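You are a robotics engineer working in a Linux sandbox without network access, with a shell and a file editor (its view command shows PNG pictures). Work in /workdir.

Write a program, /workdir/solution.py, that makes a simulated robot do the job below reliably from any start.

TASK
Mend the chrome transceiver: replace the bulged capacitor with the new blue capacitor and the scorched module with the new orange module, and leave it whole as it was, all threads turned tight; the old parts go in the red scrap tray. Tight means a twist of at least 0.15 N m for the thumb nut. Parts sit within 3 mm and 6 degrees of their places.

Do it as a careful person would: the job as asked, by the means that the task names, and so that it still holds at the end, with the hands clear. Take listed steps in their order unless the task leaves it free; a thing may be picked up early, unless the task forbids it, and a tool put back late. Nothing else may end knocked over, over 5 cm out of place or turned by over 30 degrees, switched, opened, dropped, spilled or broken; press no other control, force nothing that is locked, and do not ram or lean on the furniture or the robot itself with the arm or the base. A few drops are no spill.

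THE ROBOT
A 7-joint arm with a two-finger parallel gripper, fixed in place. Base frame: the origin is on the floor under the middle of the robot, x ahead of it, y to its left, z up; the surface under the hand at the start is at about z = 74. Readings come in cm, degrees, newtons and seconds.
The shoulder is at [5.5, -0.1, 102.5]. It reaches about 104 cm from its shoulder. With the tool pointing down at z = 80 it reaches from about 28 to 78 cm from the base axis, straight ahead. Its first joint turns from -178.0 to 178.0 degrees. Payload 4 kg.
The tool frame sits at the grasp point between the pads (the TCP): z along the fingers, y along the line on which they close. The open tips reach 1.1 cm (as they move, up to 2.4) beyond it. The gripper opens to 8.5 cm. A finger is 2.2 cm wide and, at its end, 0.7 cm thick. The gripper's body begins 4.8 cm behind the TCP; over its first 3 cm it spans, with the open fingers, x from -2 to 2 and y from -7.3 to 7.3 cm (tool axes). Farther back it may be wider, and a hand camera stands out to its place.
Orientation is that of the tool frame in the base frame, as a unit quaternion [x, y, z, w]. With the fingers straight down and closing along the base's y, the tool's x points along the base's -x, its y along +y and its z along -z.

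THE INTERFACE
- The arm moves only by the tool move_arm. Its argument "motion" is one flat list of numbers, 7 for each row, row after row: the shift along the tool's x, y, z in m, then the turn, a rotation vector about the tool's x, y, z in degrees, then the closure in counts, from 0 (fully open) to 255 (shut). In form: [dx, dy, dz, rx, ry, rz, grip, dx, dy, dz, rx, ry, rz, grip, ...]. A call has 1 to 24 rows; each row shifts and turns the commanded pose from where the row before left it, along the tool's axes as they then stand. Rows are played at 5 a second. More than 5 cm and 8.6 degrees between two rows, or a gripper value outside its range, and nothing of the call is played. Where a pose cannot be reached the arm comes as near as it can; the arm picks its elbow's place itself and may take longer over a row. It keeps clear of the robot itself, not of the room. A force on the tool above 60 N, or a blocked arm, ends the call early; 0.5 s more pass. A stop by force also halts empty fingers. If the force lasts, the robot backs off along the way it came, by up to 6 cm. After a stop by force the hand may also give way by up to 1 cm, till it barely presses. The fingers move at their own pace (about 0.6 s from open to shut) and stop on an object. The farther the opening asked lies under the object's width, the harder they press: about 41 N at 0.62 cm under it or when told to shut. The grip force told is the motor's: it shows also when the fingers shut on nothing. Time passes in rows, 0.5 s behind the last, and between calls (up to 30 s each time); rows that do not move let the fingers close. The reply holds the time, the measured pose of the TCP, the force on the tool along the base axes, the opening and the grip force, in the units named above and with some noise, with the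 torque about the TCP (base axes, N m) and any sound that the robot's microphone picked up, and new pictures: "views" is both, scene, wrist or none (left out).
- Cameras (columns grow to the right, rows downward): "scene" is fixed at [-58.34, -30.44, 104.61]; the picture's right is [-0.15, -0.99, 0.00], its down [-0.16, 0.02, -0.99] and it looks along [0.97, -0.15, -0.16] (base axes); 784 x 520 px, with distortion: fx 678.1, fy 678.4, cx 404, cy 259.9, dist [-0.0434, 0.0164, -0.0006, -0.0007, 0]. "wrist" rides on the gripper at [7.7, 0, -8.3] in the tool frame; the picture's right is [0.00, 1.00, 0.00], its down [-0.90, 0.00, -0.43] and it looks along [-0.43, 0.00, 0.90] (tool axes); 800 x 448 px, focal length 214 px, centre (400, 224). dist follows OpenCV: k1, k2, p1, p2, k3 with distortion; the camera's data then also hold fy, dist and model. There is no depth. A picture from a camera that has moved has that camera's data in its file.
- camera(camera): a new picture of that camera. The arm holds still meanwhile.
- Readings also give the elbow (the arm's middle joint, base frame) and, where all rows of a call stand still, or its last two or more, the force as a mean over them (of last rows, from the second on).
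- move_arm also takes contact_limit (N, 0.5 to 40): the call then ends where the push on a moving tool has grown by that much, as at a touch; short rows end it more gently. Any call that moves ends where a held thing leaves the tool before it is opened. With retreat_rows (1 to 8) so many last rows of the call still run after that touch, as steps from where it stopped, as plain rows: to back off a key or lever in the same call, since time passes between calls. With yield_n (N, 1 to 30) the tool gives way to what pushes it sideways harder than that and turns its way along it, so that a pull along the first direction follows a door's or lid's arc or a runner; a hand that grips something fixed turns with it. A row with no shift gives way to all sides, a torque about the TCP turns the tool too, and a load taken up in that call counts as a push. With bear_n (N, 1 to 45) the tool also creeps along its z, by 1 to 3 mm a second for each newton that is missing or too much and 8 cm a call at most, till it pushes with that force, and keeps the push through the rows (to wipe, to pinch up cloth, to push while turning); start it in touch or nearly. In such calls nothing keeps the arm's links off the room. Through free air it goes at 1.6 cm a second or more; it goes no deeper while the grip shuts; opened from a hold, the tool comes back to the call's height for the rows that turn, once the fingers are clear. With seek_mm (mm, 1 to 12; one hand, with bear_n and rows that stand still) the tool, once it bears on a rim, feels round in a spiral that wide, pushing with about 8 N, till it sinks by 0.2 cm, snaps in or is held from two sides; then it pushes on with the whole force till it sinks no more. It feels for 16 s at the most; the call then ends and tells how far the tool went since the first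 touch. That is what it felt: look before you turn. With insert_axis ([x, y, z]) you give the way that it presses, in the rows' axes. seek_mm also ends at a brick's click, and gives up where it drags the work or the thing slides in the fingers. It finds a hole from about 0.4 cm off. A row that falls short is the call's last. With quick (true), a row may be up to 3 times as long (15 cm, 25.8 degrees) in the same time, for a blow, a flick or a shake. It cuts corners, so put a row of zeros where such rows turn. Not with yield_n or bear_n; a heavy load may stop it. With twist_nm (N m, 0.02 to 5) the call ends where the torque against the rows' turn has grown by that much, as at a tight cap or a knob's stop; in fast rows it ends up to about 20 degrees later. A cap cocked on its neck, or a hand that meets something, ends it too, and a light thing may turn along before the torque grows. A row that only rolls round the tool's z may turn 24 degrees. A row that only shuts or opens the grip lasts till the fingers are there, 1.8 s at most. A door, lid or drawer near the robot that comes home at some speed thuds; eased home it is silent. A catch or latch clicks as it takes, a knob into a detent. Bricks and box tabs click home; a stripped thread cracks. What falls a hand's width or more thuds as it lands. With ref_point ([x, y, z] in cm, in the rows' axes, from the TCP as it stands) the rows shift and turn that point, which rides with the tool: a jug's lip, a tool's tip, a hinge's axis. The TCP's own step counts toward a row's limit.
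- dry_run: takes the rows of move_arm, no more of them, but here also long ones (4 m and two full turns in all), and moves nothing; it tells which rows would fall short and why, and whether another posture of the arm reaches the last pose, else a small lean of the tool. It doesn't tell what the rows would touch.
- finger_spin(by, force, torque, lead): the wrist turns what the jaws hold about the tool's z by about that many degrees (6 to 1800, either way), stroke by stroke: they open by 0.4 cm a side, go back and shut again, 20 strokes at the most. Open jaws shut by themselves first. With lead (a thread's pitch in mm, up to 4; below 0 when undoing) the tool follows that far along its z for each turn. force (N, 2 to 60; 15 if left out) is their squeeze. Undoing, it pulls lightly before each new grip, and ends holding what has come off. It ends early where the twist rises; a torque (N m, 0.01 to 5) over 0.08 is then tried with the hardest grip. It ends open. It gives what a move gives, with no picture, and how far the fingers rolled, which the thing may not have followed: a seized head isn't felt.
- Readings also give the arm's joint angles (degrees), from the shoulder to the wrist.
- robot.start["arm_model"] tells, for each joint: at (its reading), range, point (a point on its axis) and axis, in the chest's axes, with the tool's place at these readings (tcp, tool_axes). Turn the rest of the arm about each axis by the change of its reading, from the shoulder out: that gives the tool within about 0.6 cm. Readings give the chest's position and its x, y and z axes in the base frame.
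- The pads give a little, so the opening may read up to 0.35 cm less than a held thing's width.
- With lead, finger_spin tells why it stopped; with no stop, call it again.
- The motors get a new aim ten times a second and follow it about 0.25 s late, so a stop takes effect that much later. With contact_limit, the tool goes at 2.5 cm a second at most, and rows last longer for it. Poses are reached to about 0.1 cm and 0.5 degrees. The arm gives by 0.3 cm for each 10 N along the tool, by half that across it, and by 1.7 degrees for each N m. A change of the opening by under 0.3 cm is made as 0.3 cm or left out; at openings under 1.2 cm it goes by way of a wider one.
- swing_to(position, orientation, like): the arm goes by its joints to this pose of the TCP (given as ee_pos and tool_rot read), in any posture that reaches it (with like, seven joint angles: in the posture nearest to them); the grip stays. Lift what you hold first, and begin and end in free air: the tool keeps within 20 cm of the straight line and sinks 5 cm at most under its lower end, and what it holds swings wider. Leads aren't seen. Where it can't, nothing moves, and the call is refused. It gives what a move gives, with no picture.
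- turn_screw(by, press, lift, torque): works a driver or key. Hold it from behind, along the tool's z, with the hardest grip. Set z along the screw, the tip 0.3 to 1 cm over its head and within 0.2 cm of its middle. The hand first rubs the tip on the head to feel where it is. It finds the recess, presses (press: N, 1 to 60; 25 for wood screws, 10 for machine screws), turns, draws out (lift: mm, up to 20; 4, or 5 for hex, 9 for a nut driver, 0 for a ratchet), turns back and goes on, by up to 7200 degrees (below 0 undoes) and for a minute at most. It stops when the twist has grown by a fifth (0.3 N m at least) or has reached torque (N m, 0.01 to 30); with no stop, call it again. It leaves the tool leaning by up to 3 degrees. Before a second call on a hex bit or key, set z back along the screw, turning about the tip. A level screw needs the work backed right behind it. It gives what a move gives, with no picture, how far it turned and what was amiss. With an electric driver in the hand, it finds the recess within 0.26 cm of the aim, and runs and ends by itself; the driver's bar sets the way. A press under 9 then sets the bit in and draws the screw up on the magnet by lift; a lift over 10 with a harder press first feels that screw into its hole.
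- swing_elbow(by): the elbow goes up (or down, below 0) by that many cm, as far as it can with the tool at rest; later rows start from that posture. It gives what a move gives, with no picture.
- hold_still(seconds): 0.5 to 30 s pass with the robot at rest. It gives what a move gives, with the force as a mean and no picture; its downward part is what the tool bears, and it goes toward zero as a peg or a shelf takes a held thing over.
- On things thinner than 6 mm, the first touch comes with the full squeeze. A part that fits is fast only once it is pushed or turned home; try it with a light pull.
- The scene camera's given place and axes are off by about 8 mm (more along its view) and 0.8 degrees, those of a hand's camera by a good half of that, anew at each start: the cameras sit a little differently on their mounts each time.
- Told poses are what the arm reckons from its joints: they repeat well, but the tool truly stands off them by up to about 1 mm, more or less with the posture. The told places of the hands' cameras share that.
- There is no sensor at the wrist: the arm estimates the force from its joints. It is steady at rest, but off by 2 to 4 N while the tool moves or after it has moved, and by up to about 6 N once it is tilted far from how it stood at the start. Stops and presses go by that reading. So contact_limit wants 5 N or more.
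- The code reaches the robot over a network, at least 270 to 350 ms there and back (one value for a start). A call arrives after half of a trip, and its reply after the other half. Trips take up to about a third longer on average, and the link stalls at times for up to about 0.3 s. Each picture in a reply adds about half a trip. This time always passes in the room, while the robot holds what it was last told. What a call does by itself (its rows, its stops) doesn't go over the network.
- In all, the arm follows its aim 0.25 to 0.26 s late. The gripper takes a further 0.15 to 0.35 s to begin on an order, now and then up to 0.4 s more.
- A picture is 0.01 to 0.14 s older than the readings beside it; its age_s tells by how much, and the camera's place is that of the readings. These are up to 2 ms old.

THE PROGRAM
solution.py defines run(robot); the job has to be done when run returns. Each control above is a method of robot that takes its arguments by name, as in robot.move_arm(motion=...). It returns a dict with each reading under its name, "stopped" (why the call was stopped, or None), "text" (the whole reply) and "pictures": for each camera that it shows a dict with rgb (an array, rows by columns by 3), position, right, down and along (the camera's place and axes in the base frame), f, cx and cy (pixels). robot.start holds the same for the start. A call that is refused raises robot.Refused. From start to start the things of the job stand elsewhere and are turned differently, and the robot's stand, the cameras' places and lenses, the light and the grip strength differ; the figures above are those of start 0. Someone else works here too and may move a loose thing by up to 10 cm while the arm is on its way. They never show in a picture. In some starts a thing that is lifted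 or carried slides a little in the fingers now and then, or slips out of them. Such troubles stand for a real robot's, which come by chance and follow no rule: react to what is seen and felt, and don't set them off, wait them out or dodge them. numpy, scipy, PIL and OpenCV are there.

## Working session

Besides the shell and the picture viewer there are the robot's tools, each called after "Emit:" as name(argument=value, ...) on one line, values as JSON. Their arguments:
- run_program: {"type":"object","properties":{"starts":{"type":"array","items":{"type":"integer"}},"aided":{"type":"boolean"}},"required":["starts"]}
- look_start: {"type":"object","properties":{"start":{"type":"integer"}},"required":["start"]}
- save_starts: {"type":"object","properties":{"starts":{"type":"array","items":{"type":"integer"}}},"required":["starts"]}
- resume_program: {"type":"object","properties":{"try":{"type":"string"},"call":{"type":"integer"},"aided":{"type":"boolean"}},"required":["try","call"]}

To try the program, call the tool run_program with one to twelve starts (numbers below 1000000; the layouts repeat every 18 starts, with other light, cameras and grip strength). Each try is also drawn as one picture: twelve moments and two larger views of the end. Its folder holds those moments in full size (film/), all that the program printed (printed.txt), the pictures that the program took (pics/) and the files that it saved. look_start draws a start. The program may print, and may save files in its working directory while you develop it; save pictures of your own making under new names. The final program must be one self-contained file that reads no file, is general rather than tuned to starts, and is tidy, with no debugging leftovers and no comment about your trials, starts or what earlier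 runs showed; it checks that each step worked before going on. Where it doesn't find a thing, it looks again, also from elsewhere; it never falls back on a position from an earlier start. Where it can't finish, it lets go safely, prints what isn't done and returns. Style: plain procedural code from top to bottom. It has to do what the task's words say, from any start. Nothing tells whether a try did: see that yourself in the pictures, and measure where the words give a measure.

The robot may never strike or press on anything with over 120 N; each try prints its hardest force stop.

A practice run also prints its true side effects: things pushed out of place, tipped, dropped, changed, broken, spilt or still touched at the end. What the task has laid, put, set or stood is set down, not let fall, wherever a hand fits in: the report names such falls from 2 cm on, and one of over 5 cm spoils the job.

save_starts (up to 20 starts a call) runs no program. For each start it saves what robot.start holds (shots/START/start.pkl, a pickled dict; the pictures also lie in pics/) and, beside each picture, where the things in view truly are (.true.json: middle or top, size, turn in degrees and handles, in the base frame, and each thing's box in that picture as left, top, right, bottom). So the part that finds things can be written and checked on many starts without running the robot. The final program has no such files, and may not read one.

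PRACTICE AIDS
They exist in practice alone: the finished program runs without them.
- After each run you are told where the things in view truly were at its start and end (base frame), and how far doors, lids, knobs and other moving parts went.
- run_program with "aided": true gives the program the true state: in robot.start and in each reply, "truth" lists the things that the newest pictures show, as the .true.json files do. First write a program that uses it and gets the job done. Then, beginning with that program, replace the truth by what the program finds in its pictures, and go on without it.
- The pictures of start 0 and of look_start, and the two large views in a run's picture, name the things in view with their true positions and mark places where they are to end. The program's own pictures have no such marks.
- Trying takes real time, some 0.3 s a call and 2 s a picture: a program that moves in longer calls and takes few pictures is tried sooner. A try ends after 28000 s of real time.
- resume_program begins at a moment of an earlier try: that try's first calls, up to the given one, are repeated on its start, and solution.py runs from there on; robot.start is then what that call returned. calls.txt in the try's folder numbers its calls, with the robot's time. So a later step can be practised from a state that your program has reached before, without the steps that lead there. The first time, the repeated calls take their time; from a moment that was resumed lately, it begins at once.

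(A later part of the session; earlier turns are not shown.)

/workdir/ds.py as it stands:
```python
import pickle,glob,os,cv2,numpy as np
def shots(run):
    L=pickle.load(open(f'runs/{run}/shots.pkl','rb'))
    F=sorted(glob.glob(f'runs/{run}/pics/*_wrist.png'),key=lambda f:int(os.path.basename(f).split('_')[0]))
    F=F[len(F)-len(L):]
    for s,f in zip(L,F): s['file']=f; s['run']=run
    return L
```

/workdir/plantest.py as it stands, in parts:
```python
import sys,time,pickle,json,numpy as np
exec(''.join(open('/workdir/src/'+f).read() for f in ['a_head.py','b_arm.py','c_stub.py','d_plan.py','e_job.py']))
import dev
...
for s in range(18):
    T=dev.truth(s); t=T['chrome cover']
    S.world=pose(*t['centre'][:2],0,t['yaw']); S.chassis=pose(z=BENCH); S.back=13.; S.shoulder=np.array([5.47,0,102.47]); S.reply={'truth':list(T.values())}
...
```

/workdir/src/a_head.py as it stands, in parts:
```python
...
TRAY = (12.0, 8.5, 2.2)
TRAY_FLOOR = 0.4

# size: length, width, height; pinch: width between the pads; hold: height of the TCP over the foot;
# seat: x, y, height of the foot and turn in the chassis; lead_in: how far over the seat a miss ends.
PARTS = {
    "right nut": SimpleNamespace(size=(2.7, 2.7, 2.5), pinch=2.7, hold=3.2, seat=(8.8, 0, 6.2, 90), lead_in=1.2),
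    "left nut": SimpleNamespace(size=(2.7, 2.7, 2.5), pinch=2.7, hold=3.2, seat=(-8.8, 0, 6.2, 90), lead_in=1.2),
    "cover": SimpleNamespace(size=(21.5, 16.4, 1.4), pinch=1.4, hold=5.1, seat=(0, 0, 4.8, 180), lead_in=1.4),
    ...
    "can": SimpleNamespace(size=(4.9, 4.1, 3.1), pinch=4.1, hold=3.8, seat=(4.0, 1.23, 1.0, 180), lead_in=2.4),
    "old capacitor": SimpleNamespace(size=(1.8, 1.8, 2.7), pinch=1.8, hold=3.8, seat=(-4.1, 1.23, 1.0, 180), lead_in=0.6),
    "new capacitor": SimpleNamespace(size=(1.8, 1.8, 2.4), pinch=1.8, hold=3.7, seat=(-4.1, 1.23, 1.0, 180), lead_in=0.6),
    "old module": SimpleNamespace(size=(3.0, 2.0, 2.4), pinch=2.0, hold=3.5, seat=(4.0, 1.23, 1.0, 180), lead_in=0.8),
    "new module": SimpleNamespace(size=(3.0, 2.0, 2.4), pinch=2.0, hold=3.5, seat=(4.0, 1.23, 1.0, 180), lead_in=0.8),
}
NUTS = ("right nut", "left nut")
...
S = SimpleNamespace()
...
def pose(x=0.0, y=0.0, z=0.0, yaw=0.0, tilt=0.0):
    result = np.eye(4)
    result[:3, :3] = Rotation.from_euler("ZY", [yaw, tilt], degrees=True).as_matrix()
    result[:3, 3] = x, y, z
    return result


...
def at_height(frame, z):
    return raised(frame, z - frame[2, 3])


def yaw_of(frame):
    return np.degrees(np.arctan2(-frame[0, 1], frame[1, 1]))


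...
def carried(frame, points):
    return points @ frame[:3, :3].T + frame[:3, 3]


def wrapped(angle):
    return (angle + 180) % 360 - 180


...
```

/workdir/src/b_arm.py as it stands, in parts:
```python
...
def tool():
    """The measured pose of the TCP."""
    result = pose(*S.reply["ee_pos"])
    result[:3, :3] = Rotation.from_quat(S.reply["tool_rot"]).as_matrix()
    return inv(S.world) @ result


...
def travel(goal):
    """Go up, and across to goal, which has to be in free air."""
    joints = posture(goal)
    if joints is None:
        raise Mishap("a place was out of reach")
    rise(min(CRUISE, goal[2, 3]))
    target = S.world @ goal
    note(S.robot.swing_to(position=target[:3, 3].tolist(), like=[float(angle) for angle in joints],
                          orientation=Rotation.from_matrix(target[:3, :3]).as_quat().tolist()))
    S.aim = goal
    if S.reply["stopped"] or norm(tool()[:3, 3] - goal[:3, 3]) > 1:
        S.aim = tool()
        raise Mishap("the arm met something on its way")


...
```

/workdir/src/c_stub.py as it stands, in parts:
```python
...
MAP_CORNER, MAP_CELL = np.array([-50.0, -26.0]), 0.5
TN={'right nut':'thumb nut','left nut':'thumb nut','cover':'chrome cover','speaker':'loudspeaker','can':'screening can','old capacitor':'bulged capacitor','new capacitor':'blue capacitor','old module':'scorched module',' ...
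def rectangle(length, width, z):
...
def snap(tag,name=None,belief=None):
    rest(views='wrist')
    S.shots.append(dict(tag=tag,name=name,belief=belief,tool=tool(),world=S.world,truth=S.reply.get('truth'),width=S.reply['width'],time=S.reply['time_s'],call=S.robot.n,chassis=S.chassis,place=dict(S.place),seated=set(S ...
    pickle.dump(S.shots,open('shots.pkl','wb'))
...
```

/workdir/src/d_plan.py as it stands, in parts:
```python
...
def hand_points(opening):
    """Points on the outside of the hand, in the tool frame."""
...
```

View /workdir/v/a.png

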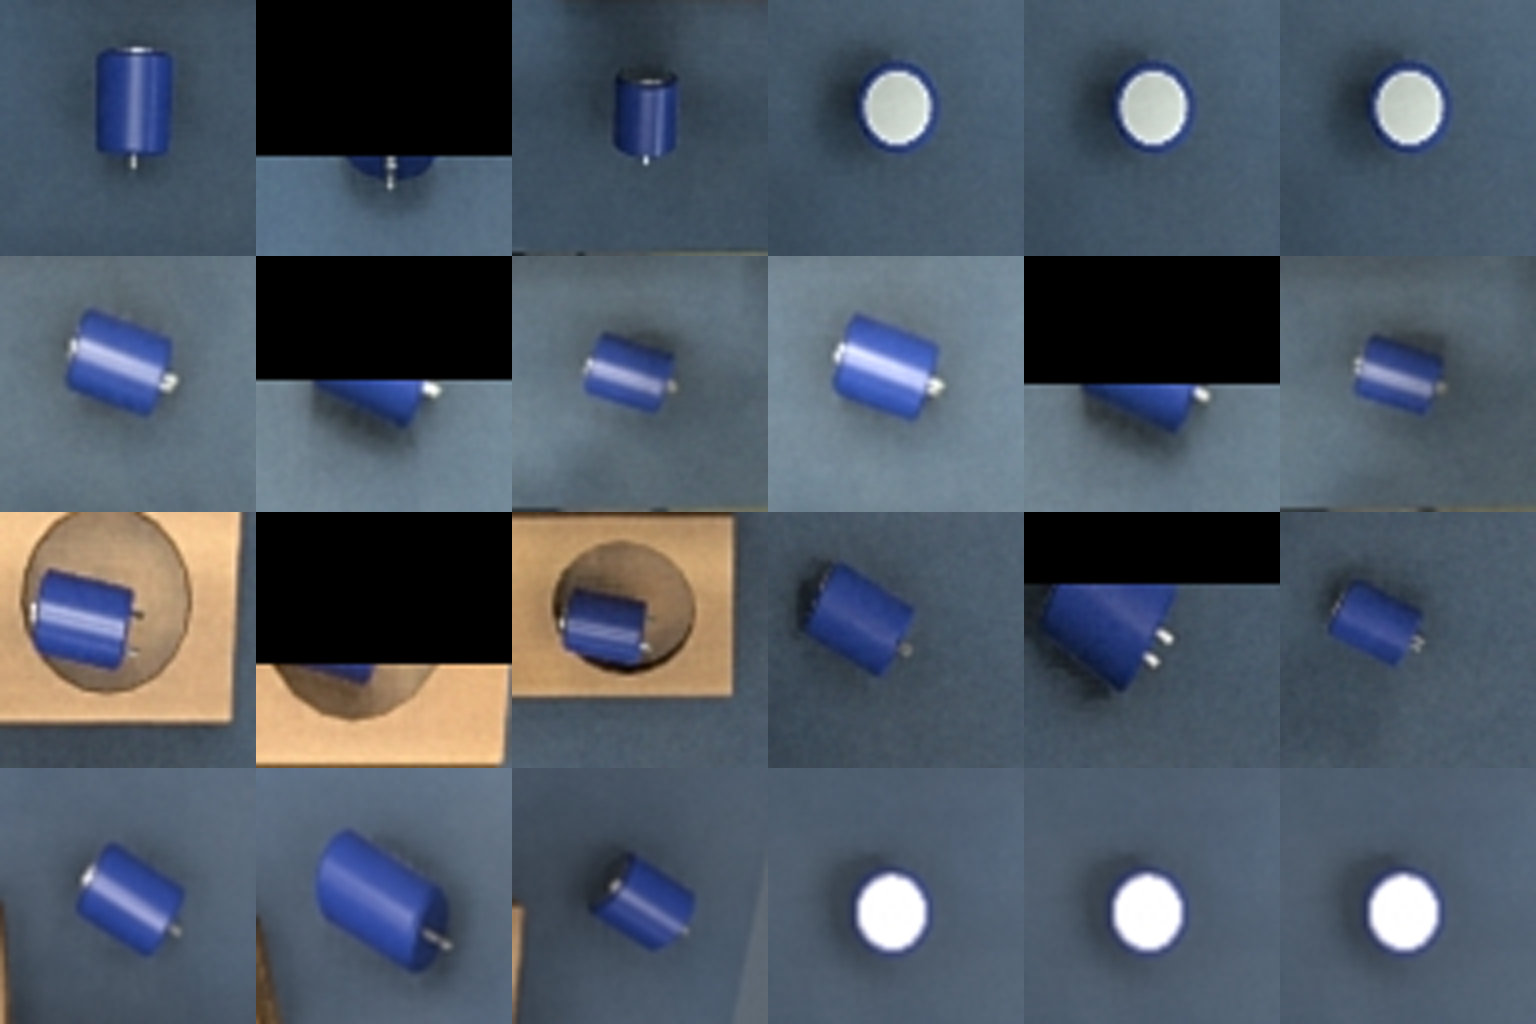

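```bash
cd /workdir; python - <<'E'
from ds import *
fs=['runs/014_start6/pics/004_wrist.png','runs/014_start10/pics/004_wrist.png','runs/014_start14/pics/003_wrist.png']
for r in ('015_start5','015_start11','015_start0'):
    L=shots(r); fs+=[[s for s in L if s['tag']=='survey'][1]['file']]
L=shots('015_start11'); fs+=[s['file'] for s in L if s['tag']=='locate'][-2:]
L=shots('015_start0'); fs+=[s['file'] for s in L if s['tag']=='locate' and s['name']=='can'][:1]
rows=[]
for f in fs:
    im=cv2.imread(f)[:250]; b,g,r=cv2.GaussianBlur(im.astype(np.float32),(0,0),1).transpose(2,0,1)+6
    t=(b-r)/(b+r)
    rows.append(np.hstack([im,cv2.applyColorMap(np.clip((t+0.1)/0.5*255,0,255).astype(np.uint8),cv2.COLORMAP_JET)]))
cv2.imwrite('v/a.png',cv2.resize(np.vstack(rows),None,fx=0.8,fy=0.8,interpolation=cv2.INTER_AREA))
for s in range(18):
    b,g,r=cv2.GaussianBlur(cv2.imread(f'shots/{s}/pics/000_wrist.png').astype(np.float32),(0,0),1).transpose(2,0,1)+6
    t=(b-r)/(b+r); m=t>0.09; w=(r>170)&(g>170)&(b>150)&(r<250)
    print(s,np.round(np.percentile(t[m],[10,50,90]),2),np.round(np.percentile(((b-g)/b)[m],[10,50,90]),2),np.round(np.median(g[m])),'white',np.round(np.median(t[w]),3) if w.any() else None)
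E
```

```text
0 [0.12 0.19 0.22] [0.08 0.15 0.17] 96.0 white -0.013
1 [0.1  0.17 0.2 ] [0.08 0.14 0.17] 125.0 white -0.035
2 [0.15 0.17 0.24] [0.12 0.13 0.23] 113.0 white -0.033
3 [0.1  0.12 0.33] [0.06 0.07 0.27] 73.0 white -0.088
4 [0.1  0.11 0.13] [0.09 0.1  0.12] 108.0 white -0.092
5 [0.11 0.13 0.24] [0.08 0.09 0.24] 140.0 white -0.068
6 [0.1  0.16 0.18] [0.08 0.13 0.16] 115.0 white -0.049
7 [0.12 0.14 0.17] [0.1  0.12 0.14] 94.0 white -0.067
8 [0.11 0.13 0.16] [0.11 0.12 0.19] 109.0 white -0.079
9 [0.1  0.17 0.2 ] [0.09 0.15 0.21] 95.0 white -0.044
10 [0.12 0.19 0.21] [0.11 0.17 0.18] 120.0 white -0.021
11 [0.14 0.16 0.17] [0.13 0.14 0.15] 106.0 white -0.048
12 [0.13 0.16 0.25] [0.13 0.14 0.27] 126.0 white -0.057
13 [0.1  0.17 0.19] [0.06 0.12 0.14] 130.0 white -0.034
14 [0.14 0.15 0.17] [0.1  0.11 0.12] 88.0 white -0.05
15 [0.12 0.13 0.32] [0.11 0.12 0.3 ] 102.0 white -0.079
16 [0.1  0.11 0.16] [0.07 0.08 0.18] 105.0 white -0.098
17 [0.13 0.15 0.18] [0.12 0.14 0.19] 97.0 white -0.059
```

View /workdir/v/a.png

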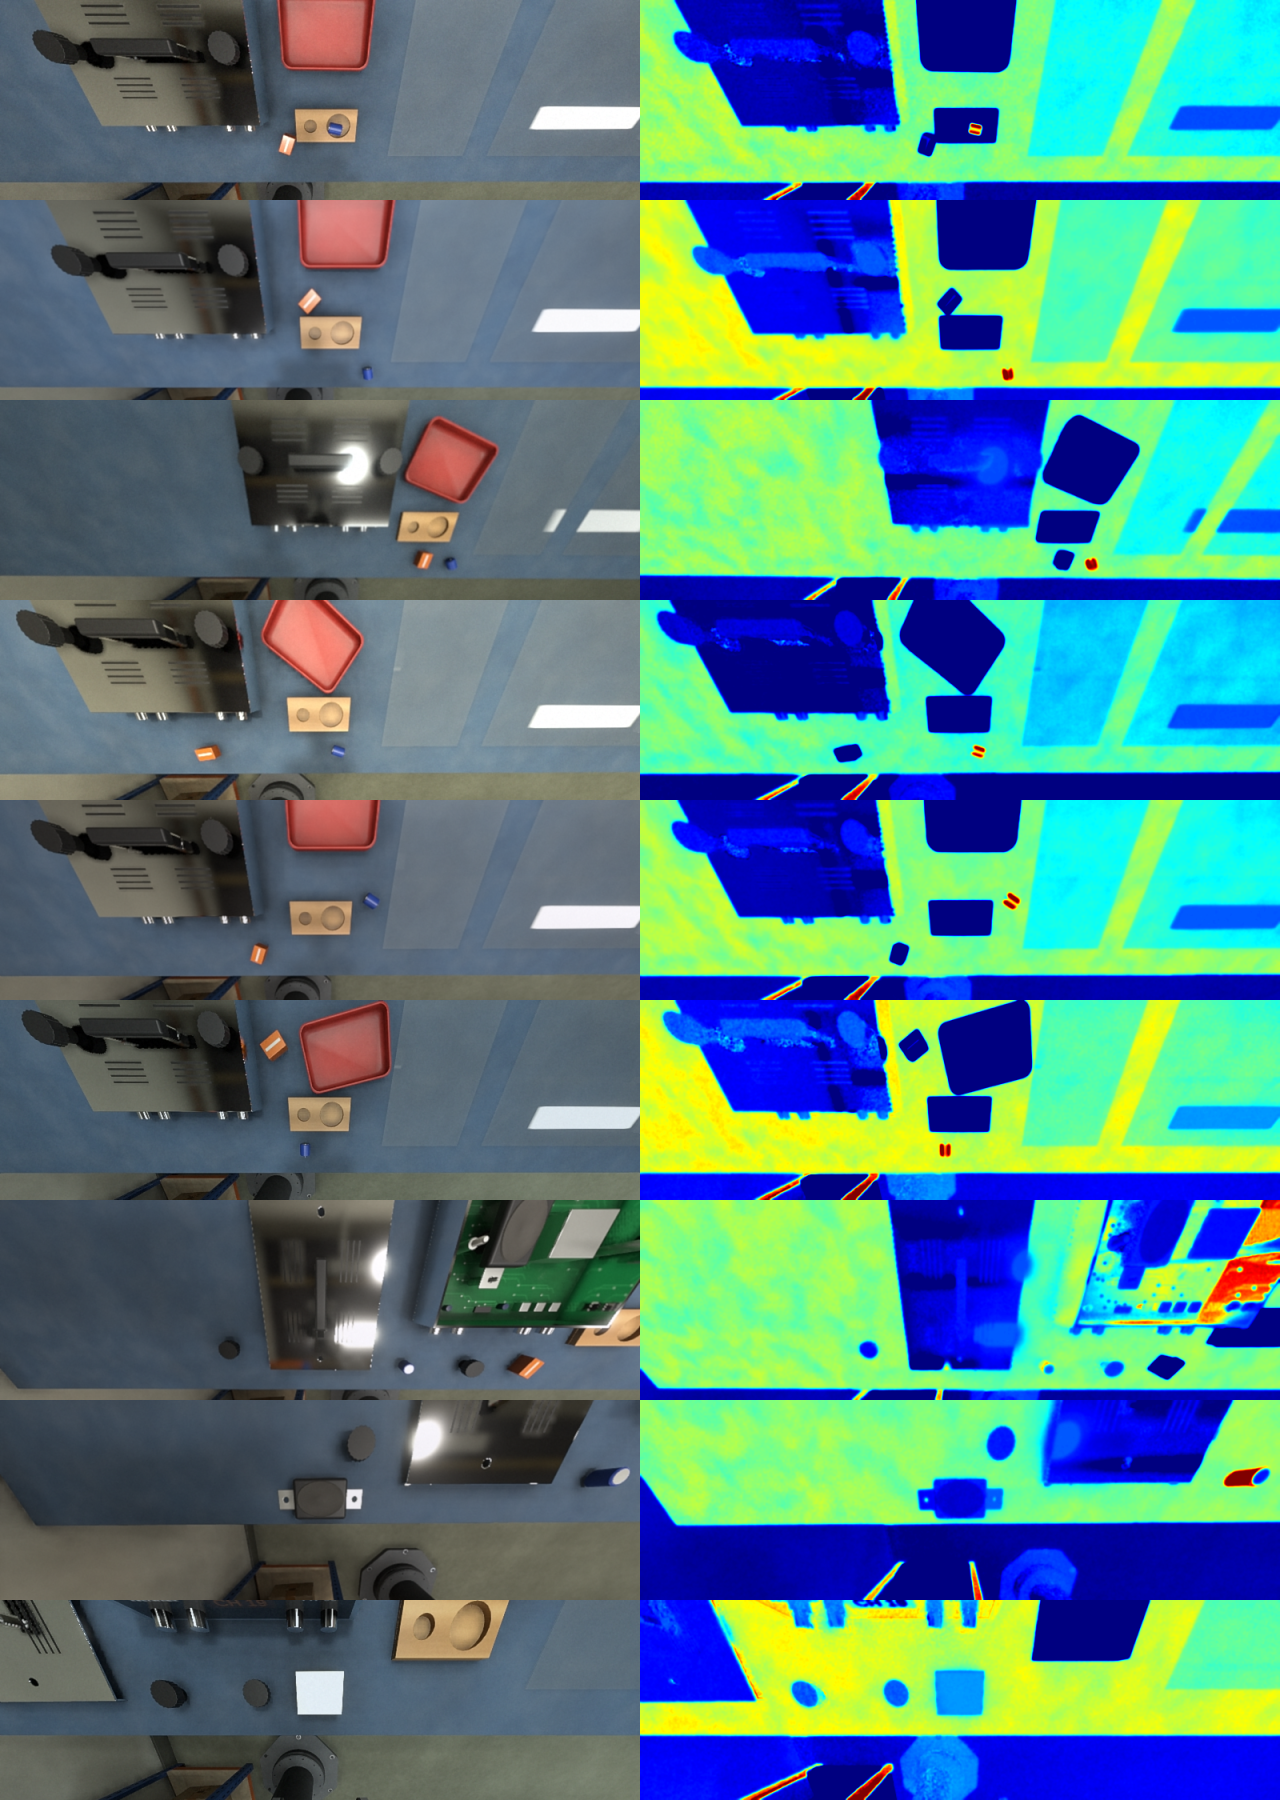

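```bash
cd /workdir/src && cat > c_see.py <<'E'
# ---------------------------------------------------------------- pictures

def rectangle(length, width, *heights):
    return np.array([(x * length / 2, y * width / 2, z) for z in heights for x, y in ((-1, -1), (1, -1), (1, 1), (-1, 1))])


def circle(diameter, *heights):
    angles = np.radians(np.arange(0, 360, 15))
    return np.array([(diameter / 2 * np.cos(a), diameter / 2 * np.sin(a), z) for z in heights for a in angles])


# What a thing shows of itself: the tone of its pixels and its convex pieces. Of a chrome thing only
# the top counts, since its sides mirror the bench.
LOOKS = {
    "cover": ("thing", [rectangle(21.5, 16.4, 1.4)]),
    "chassis": ("green", [rectangle(20.6, 15.5, 6.0)]),
    "nut": ("grey", [circle(2.7, 1.0, 2.5)]),
    "speaker": ("grey", [rectangle(6.0, 4.4, 0.2, 1.5), rectangle(10.2, 2.2, 0.2)]),
    "can": ("grey", [rectangle(4.9, 4.1, 3.1)]),
    "new capacitor": ("capacitor", [circle(1.8, 0, 2.4)]),
    "old capacitor": ("dull", [circle(1.8, 0, 2.6)]),
    "new module": ("orange", [rectangle(3.0, 2.0, 0, 2.4)]),
    "old module": ("dull", [rectangle(3.0, 2.0, 0, 2.4)]),
    "tray": ("red", [rectangle(*TRAY[:2], TRAY[2])]),
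    "block": ("wood", [rectangle(*BLOCK[:2], 0, BLOCK[2])]),
}


def looks_of(name):
    return LOOKS["nut" if name in NUTS else name]


def view_of(reply):
    """The hand camera's picture in a reply, with what is needed to measure in it."""
    picture = reply["pictures"]["wrist"]
    told = np.eye(4)
    told[:3] = np.column_stack([picture[key] for key in ("right", "down", "along", "position")])
    return SimpleNamespace(rgb=picture["rgb"].astype(np.float32), told=told, focal=picture["f"], tones={},
                           middle=np.array([picture["cx"], picture["cy"]]) - 0.5, opening=reply["width"],
                           from_tool=inv(told) @ S.world @ tool())


def camera_of(view):
    return inv(S.world) @ view.told @ S.mount


def pixels_of(view, points, camera=None):
    local = carried(inv(camera_of(view) if camera is None else camera), points)
    return view.focal * local[..., :2] / np.maximum(local[..., 2:], 0.5) + view.middle


def sample(image, pixels):
    pixels = np.clip(pixels, -100, 2000).astype(np.float32)
    return cv2.remap(image, pixels[..., 0], pixels[..., 1], cv2.INTER_LINEAR)


def ramp(value, low, high):
    return np.clip((value - low) / (high - low), 0, 1)


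def balance_colours(view):
    """Set the gains that give the blue bench its standard tint, whatever the light."""
    colours = cv2.blur(view.rgb, (5, 5))[::4, ::4].reshape(-1, 3) + 6
    red, green, blue = colours.T
    blueness = (blue - red) / (blue + red)
    likely = (blueness > 0.08) & (blueness < 0.3) & (blue > 1.03 * green) & (green > 50)
    if likely.sum() > 200:
        bench = colours[likely & (abs(blueness - np.percentile(blueness[likely], 65)) < 0.015)]
        S.gains = (BENCH_TINT / np.median(bench / bench[:, 1:2], axis=0)).astype(np.float32)


def tone_of(view, tone):
    """For each pixel, from 0 to 1, how well it has the named tone."""
    if not view.tones:
        red, green, blue = ((cv2.GaussianBlur(view.rgb, (0, 0), 0.8) + 6) * S.gains).transpose(2, 0, 1)
        blueness, redness = (blue - red) / (blue + red), (red - green) / (red + green)
        yellowing = (green - blue) / np.maximum(red - blue, 10)
        tones = view.tones
        tones["green"] = ramp((green - np.maximum(red, blue)) / green, 0.03, 0.18)
        tones["bare"] = ramp(blueness, 0.15, 0.19) * ramp((blue - green) / blue, 0.06, 0.1)
        tones["blue"] = ramp((blue - green) / blue, 0.27, 0.4)
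        tones["thing"] = ramp(blueness, 0.18, 0.09)
        warm = ramp(blueness, -0.08, -0.18)
        tones["grey"] = tones["thing"] * (1 - warm)
        tones["red"] = ramp(redness, 0.12, 0.25) * ramp(yellowing, 0.25, 0.12)
        tones["wood"] = warm * ramp(yellowing, 0.15, 0.3)
        tones["orange"] = tones["wood"] * ramp(redness, 0.05, 0.12)
        tones["dull"] = 1 - np.maximum(tones["red"], tones["bare"])
        tones["capacitor"] = np.maximum(tones["blue"], tones["grey"] * ramp(green, 70, 110))
    return view.tones[tone]


def fill_hull(mask, pixels, value=0):
    cv2.fillConvexPoly(mask, cv2.convexHull(np.clip(pixels, -3000, 3000).round().astype(np.int32)), value)


def clear_of(view, boxes=()):
    """Mask of the pixels that show neither the hand nor one of the boxes."""
    mask = np.ones(view.rgb.shape[:2], np.float32)
    points = hand_points(view.opening)
    fingers, knuckles = points[:, 2] > -2, (points[:, 2] < -1) & (points[:, 2] > -7.5)
    palm = knuckles & (points[:, 2] < -4.6)
    for part in [part & (side * points[:, 1] > 0) for part in (fingers, knuckles) for side in (-1, 1)] + [palm]:
        fill_hull(mask, pixels_of(view, carried(view.from_tool, points[part]), S.mount))
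    mask = cv2.erode(mask, np.ones((9, 9)), borderValue=0)
    for frame, length, width, height in boxes:
        fill_hull(mask, pixels_of(view, carried(frame, rectangle(length + 0.3, width + 0.3, 0, height))))
    return mask


def ground_grid(corner, cell, shape, z):
    columns, rows = np.meshgrid(np.arange(shape[1]), np.arange(shape[0]))
    return np.dstack([corner[0] + cell * columns, corner[1] + cell * rows, np.full(shape, z)])


def search(view, name, near, radius, yaws, boxes=(), tone=None):
    """Slide and turn the thing's outline over the picture. Gives how well it fits at best, and where."""
    own_tone, pieces = looks_of(name)
    pieces = [carried(pose(*-near[:2, 3], 0) @ near, piece) for piece in pieces]
    extent = max(norm(piece[:, :2], axis=1).max() for piece in pieces)
    level = pieces[0][:, 2].max() * 0.75 + pieces[0][:, 2].min() * 0.25
    cell, border = max(extent / 36, 0.1), 0.7 + extent / 12
    half, reach = int((extent + border) / cell) + 1, int(radius / cell)
    size = 2 * (half + reach) + 1
    pixels = pixels_of(view, ground_grid(near[:2, 3] - cell * (half + reach), cell, (size, size), level))
    seen = sample(clear_of(view, boxes), pixels)
    shown = sample(tone_of(view, tone or own_tone), pixels) * seen
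    best = -1.0, near
    for yaw in yaws:
        inside = np.zeros((2 * half + 1, 2 * half + 1), np.uint8)
        for piece in pieces:
            fill_hull(inside, carried(pose(yaw=yaw), piece)[:, :2] / cell + half, 1)
        around = (cv2.distanceTransform(1 - inside, cv2.DIST_L2, 3) * cell < border) & (inside == 0)
        fit = 0
        for region, sign in ((inside, 1), (around, -1)):
            weights = (region / region.sum()).astype(np.float32)
            share = cv2.matchTemplate(seen, weights, cv2.TM_CCORR)
            unseen = np.maximum(0.6 - share, 0)
            fit = fit + sign * (cv2.matchTemplate(shown, weights, cv2.TM_CCORR) + unseen * (sign < 0)) / (share + unseen)
        _, top, _, (column, row) = cv2.minMaxLoc(fit)
        if top > best[0]:
            spot = near[:2, 3] + cell * (np.array([column, row]) - reach)
            best = top, pose(*spot, 0, yaw) @ pose(*-near[:2, 3], 0) @ near
    return best


def outline_of(view, pieces, frame):
    """Points on the thing's outline as the view shows it, in the thing's frame, and the way out at each."""
    flat = [pixels_of(view, carried(frame, piece)).astype(np.float32) for piece in pieces]
    points, normals = [], []
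    for index, piece in enumerate(pieces):
        corners = cv2.convexHull(flat[index], returnPoints=False).ravel()
        for first, second in zip(corners, np.roll(corners, -1)):
            side = flat[index][second] - flat[index][first]
            count = int(np.clip(norm(side) / 3, 1, 60))
            for share in (np.arange(count) + 0.5) / count:
                points.append(piece[first] + share * (piece[second] - piece[first]))
                normals.append(np.array([side[1], -side[0]]) / max(norm(side), 1e-6))
    points, normals = np.array(points), np.array(normals)
    outside = pixels_of(view, carried(frame, points)) + normals
    free = [all(cv2.pointPolygonTest(cv2.convexHull(piece), tuple(map(float, spot)), False) < 0 for piece in flat)
            for spot in outside]
    return points[free], normals[free]


def edges_of(view, pieces, tone, frame, reach, mask):
    """Where the picture has the outline's points, up to reach pixels off. Also gives how many are in view."""
    points, normals = outline_of(view, pieces, frame)
    pixels = pixels_of(view, carried(frame, points))
    steps = np.arange(-reach - 3, reach + 3.1, 0.5)
    lines = pixels[:, None] + steps[:, None] * normals[:, None]
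    colours = sum(sample(view.rgb, lines + side * normals[:, None, ::-1] * (1, -1)) for side in (-1, 0, 1)) / 3
    slope = norm(colours[:, 8:-4] - colours[:, 4:-8], axis=2)
    in_view = sample(mask, lines)
    in_view = np.minimum(in_view[:, :-12], in_view[:, 12:]) > 0.9
    if tone:
        tones = sample(tone_of(view, tone), lines)
        change = np.maximum(tones[:, :-12] - tones[:, 12:], 0) * in_view
    else:
        change = in_view * 1.0
    rows, at = np.arange(len(points)), np.argmax((np.sqrt(slope) * change)[:, 1:-1], axis=1) + 1
    for _ in range(3):
        at = np.clip(at + np.sign(slope[rows, at + 1] - slope[rows, at - 1]).astype(int)
                     * (np.maximum(slope[rows, at + 1], slope[rows, at - 1]) > slope[rows, at]), 1, slope.shape[1] - 2)
    before, peak, after = (slope[rows, at + k] for k in (-1, 0, 1))
    found = (change[rows, at] > 0.3) & (peak > 5) & (peak >= np.maximum(before, after))
    offsets = steps[at + 6] + 0.25 * (after - before) / np.maximum(2 * peak - before - after, 1e-6)
    edges = (pixels + offsets[:, None] * normals)[found]
    return points[found], edges, normals[found], in_view[:, in_view.shape[1] // 2].sum()


def twist(values):
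    result = pose(*values[:3])
    result[:3, :3] = Rotation.from_rotvec(values[3:], degrees=True).as_matrix()
    return result


def fit_outline(views, name, frame, reaches=(5, 3, 2), boxes=(), rise_by=0.0, calibrate=False):
    """Fit a thing's outline to the edges in the views. Gives its pose and the share of the outline that agrees.

    The thing slides and turns on its level, and its height may be off by rise_by. With calibrate,
    the camera's true seat on the hand is worked out at the same time.
    """
    tone, pieces = looks_of(name)
    masks = [clear_of(view, boxes) for view in views]
    start, mount = frame, S.mount
    spread = np.array([5, 5, rise_by, 0, 0, 30] + calibrate * [0.5, 0.5, 0.5, 0.5, 0.5, 0.5])

    def placed(values):
        values = values * spread
        about = pose(*start[:3, 3])
        return about @ twist(values[:6]) @ inv(about) @ start, mount @ twist(values[6:]) if calibrate else mount

    def misses(values):
        thing, seat = placed(values)
        return np.concatenate([((pixels_of(view, carried(thing, points), inv(S.world) @ view.told @ seat) - edges)
                                * normals).sum(axis=1) for view, (points, edges, normals, _) in zip(views, matches)])

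    values = np.zeros(len(spread))
    for reach in reaches:
        matches = [edges_of(view, pieces, tone, frame, reach, mask) for view, mask in zip(views, masks)]
        for _ in range(4):
            miss = misses(values)
            slopes = np.column_stack([(misses(values + 1e-3 * unit) - miss) / 1e-3 for unit in np.eye(len(values))])
            weighted = slopes.T / (1 + (miss / (0.25 * reach)) ** 2) / 4
            values = values - np.linalg.solve(weighted @ slopes + np.eye(len(values)), weighted @ miss + values)
        frame, S.mount = placed(values)
    return frame, (abs(misses(values)) < 1.2).sum() / max(sum(match[3] for match in matches), 8)


E
python - <<'E'
s=open('a_head.py').read()
s=s.replace("TRAY_FLOOR = 0.4\n","TRAY_FLOOR = 0.4\nBLOCK = (10.5, 5.0, 1.2)\nBENCH_TINT = np.array([0.77, 1.0, 1.2])\nMAP_CORNER, MAP_CELL, MAP_SHAPE = np.array([-50.0, -26.0]), 0.5, (90, 180)\n")
open('a_head.py','w').write(s)
E
cd ..; cat > vt.py <<'E'
# offline vision test support
import json,time,pickle
from ds import *
exec(''.join(open('/workdir/src/'+f).read() for f in ['a_head.py','b_arm.py','c_see.py','d_plan.py']))
np.set_printoptions(suppress=True,precision=2,linewidth=200)
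TN={'right nut':'thumb nut','left nut':'thumb nut','cover':'chrome cover','speaker':'loudspeaker','can':'screening can','old capacitor':'bulged capacitor','new capacitor':'blue capacitor','old module':'scorched module','new module':'orange module','tray':'red scrap tray','chassis':'transceiver chassis'}
def mkview(s):
    pic=dict(s['pic']); pic['rgb']=cv2.imread(s['file'])[:,:,::-1]
    T=s['world']@s['tool']; S.reply=dict(ee_pos=T[:3,3],tool_rot=Rotation.from_matrix(T[:3,:3]).as_quat(),width=s['width'],pictures={'wrist':pic})
    return view_of(S.reply)
def truth_of(truth,name,near=None):
    c=[]
    for t in truth or []:
        if t['name']==TN[name] and 'centre' in t:
            F=pose(*t['centre'],t['yaw']+(90 if name=='speaker' else 0))@pose(z=-t['size'][2]/2)
            if name=='chassis': F=F@pose(0,0.71)
            F=inv(S.world)@F
            if near is not None and abs(wrapped(yaw_of(F)-yaw_of(near)))>90: F=F@pose(yaw=180)
            c.append((0 if near is None else norm(F[:3,3]-near[:3,3]),F,t))
    return min(c,key=lambda a:a[0])[1:] if c else (None,None)
def show(F): return '%.2f %.2f %.2f yaw %.2f'%(*F[:3,3],yaw_of(F))
def err(F,G): return '%5.2f %5.2f %5.2f y%5.2f'%(*(F-G)[:3,3],(yaw_of(F)-yaw_of(G)+90)%180-90)
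def draw(view,name,frame,half=None,scale=3,pieces=None,tone='own',reach=2,boxes=()):
    t,p=looks_of(name); p=pieces or p
    pts,nr=outline_of(view,p,frame); px=pixels_of(view,carried(frame,pts))
    m=clear_of(view,boxes); _,ed,_,_=edges_of(view,p,t if tone=='own' else tone,frame,reach,m)
    c=((px.min(0)+px.max(0))/2).astype(int); h=half or int((px.max(0)-px.min(0)).max()/2+12)
    im=(255*(view.rgb/255)**0.7*(0.75+0.25*m[...,None])).astype(np.uint8)[:,:,::-1]
    im=np.pad(im,((600,600),(600,600),(0,0)))[600+c[1]-h:600+c[1]+h,600+c[0]-h:600+c[0]+h]
    k=scale*64/h; im=cv2.resize(im,(scale*128,scale*128),interpolation=cv2.INTER_CUBIC)
    for q,col in ((px,(0,255,255)),(ed,(0,0,255))):
        for u in q: cv2.circle(im,tuple(np.round((u-c+h+0.5)*k-0.5).astype(int)),1,col,-1)
    return im
def grid(ims,cols,f='v/a.png'):
    ims=list(ims)
    while len(ims)%cols: ims.append(np.zeros_like(ims[0]))
    cv2.imwrite(f,np.vstack([np.hstack(ims[i:i+cols]) for i in range(0,len(ims),cols)]))
def calib(L,verbose=True):
    S.world=L[0]['world']; S.mount=np.eye(4); S.gains=np.ones(3,np.float32)
    V=[mkview(s) for s in L if s['tag'] in('high','calib','survey')]
    balance_colours(V[0]); t0=time.process_time()
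    sc,F=search(V[0],'cover',pose(1,1,78.8),8,range(-12,13,3))
    F,q=fit_outline(V,'cover',F,(12,8,4,2,2),calibrate=True)
    if verbose: print(L[0]['run'],'gains',S.gains,'score %.2f q %.2f'%(sc,q),show(F),'mount',S.mount[:3,3],Rotation.from_matrix(S.mount[:3,:3]).as_rotvec(degrees=True),'%.1fs'%(time.process_time()-t0))
    return V,F
E
cat > t1.py <<'E'
from vt import *
ims=[]
for r in ('015_start0','015_start5','015_start6','015_start11'):
    L=shots(r); V,F=calib(L)
    for v in V:
        G,q=fit_outline([v],'cover',F); print('    ',err(G,F),'%.2f'%q,end='')
    print()
    if r[-1] in '05': ims+=[draw(v,'cover',F) for v in V]
grid(ims,4)
E
python t1.py
```

```text
015_start0 gains [0.97 1.   1.02] score 0.86 q 0.73 0.10 0.09 78.80 yaw -0.27 mount [-0.04  0.37  0.21] [-0.01  0.06  0.13] 0.4s
      0.01 -0.00  0.00 y 0.07 0.77      0.00 -0.03  0.00 y 0.01 0.89     -0.00 -0.01  0.00 y 0.13 0.66     -0.01 -0.00  0.00 y-0.11 0.81      0.01  0.02  0.00 y-0.01 0.45     -0.01  0.02  0.00 y-0.11 0.70
015_start5 gains [0.91 1.   1.09] score 0.83 q 0.71 0.07 0.09 78.80 yaw -0.14 mount [-0.06  0.08  0.31] [-0.3   0.56  0.11] 0.7s
      0.01  0.02  0.00 y 0.03 0.78      0.01  0.01  0.00 y 0.08 0.83     -0.00 -0.05  0.00 y 0.22 0.68     -0.03  0.01  0.00 y 0.00 0.76     -0.01  0.02  0.00 y 0.55 0.54     -0.00 -0.02  0.00 y-0.37 0.76
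015_start6 gains [0.92 1.   1.04] score 0.80 q 0.72 0.16 0.03 78.80 yaw -0.13 mount [ 0.83  0.23 -0.07] [-0.54  0.31  0.31] 0.5s
      0.01  0.00  0.00 y-0.02 0.82      0.01 -0.03  0.00 y 0.03 0.64     -0.07  0.00  0.00 y 0.00 0.75      0.00  0.01  0.00 y 0.03 0.65      0.02  0.03  0.00 y 0.16 0.59     -0.04 -0.00  0.00 y-0.15 0.79
015_start11 gains [0.91 1.   1.03] score 0.91 q 0.77 0.04 -0.08 78.80 yaw -0.20 mount [-0.13 -0.11 -0.08] [-0.07 -0.06  0.32] 0.4s
      0.01  0.02  0.00 y 0.03 0.83      0.01 -0.11  0.00 y 0.24 0.91     -0.01 -0.01  0.00 y-0.07 0.71     -0.02 -0.00  0.00 y-0.18 0.88      0.00  0.01  0.00 y 0.14 0.57     -0.02  0.01  0.00 y 0.20 0.79
```

View /workdir/v/a.png

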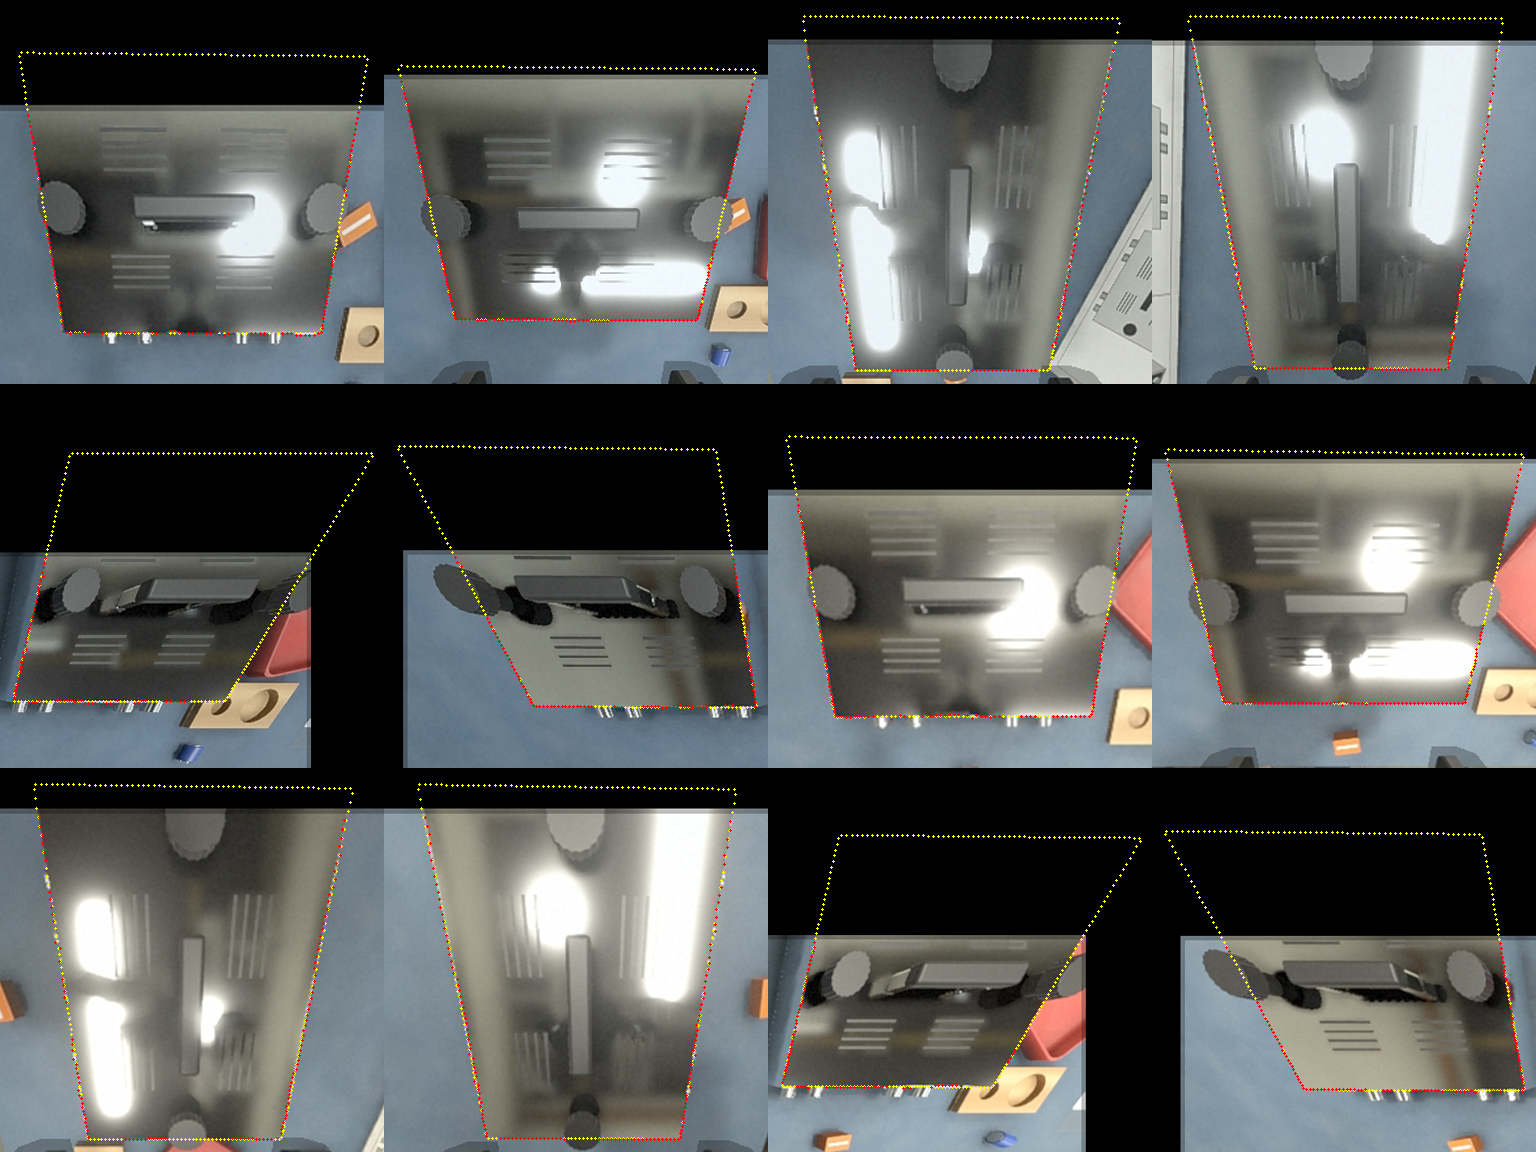

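```bash
cd /workdir; cat > t2.py <<'E'
from vt import *
import dev
ims=[]
for r in ('015_start0','015_start11'):
    L=shots(r); V,F0=calib(L)
    O=[s for s in L if s['tag']=='chassis' and 'cover' not in s['seated']]
    H=[s for s in L if s['tag']=='hand' and s['name'] in('new capacitor','new module','can','speaker') and abs(s['tool'][1,3]-1.2)<0.5 and abs(s['tool'][0,3])<5]
    VV=[mkview(s) for s in O[:3]+H]
    for v in VV:
        F,q=fit_outline([v],'chassis',at_height(F0,74),(6,4,3))
        pts,ed,nr,n=edges_of(v,LOOKS['chassis'][1],'green',F,4,clear_of(v))
        cam=camera_of(v); d=np.column_stack([(ed-v.middle)/v.focal,np.ones(len(ed))])@cam[:3,:3].T
        X=carried(inv(at_height(F0,74)),cam[:3,3]+d*((80-cam[2,3])/d[:,2])[:,None])
        o=[np.median(X[m,k]) if m.sum()>4 else np.nan for k,sg in((0,-1),(0,1),(1,-1),(1,1)) for m in [abs(pts[:,k]*sg-[10.3,7.75][k])<1e-6]]
        print(np.array(o),'q%.2f'%q,err(F,at_height(F0,74)))
    ims+=[draw(VV[0],'chassis',F,scale=4)]
    for n in ('right nut','speaker','can','new module','tray','new capacitor'):
        for s in [s for s in L if s['tag']=='locate' and s['name']==n][-1:]:
            v=mkview(s); G,t=truth_of(s['truth'],n,s['belief'])
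            if t['tilt']>10: continue
            sc,F=search(v,n,pose(1,-1)@G,4,[0] if n in('right nut','new capacitor') else range(-90,90,6))
            F2,q=fit_outline([v],n,F); print(n,'%.2f'%sc,err(F,G),'|',err(F2,G),'%.2f'%q); ims.append(draw(v,n,F2,scale=4))
grid(ims[:9],3)
E
python t2.py
```

```text
015_start0 gains [0.97 1.   1.02] score 0.86 q 0.73 0.10 0.09 78.80 yaw -0.27 mount [-0.04  0.37  0.21] [-0.01  0.06  0.13] 0.4s
[-10.27  10.3   -8.04    nan] q0.49 -0.03 -0.30  0.00 y-1.06
[-10.25  10.3   -8.03    nan] q0.50 -0.02 -0.29  0.00 y-1.08
[-10.24  10.31  -7.87    nan] q0.43  0.06 -0.12  0.00 y 0.01
[-10.15  10.44  -7.86   7.86] q0.54  0.15  0.09  0.00 y 0.08
[  nan 10.43 -7.87  7.85] q0.43  0.15  0.08  0.00 y-0.19
[-10.49  10.21  -7.84   7.9 ] q0.42 -0.10 -0.06  0.00 y 0.10
[-10.48  10.39    nan   7.88] q0.47  0.00  0.14  0.00 y-0.01
right nut 0.94  0.10  0.10  0.00 y 0.00 |  0.15  0.11  0.00 y 3.92 1.00
speaker 0.91  0.13  0.16  0.00 y 0.00 |  0.18  0.08  0.00 y-0.31 0.98
can 0.85 -0.00  0.00 -0.00 y-6.00 |  0.02  0.03 -0.00 y-0.42 1.00
new module 0.82  0.10  0.10  0.00 y 0.00 |  0.16  0.12  0.00 y-0.44 1.00
tray 0.82  0.18  0.02  0.00 y 0.00 |  0.13 -0.05  0.00 y-0.19 0.83
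new capacitor 0.66  0.10  0.10  0.00 y 0.00 |  0.10  0.10  0.00 y 0.00 0.00
015_start11 gains [0.91 1.   1.03] score 0.91 q 0.77 0.04 -0.08 78.80 yaw -0.20 mount [-0.13 -0.11 -0.08] [-0.07 -0.06  0.32] 0.5s
[-10.16  10.33  -8.21    nan] q0.46  0.12 -0.46  0.00 y 0.29
[-10.19  10.31  -7.97    nan] q0.52  0.12 -0.23  0.00 y-0.70
right nut 0.93 -0.10 -0.10  0.00 y 0.00 | -0.08 -0.06  0.00 y 9.99 1.00
speaker 0.79 -0.01  0.01  0.00 y 0.00 | -0.02 -0.08  0.00 y-0.05 0.94
new capacitor 0.65 -0.10  0.00  0.00 y 0.00 | -0.03  0.01  0.00 y-20.80 0.71
```

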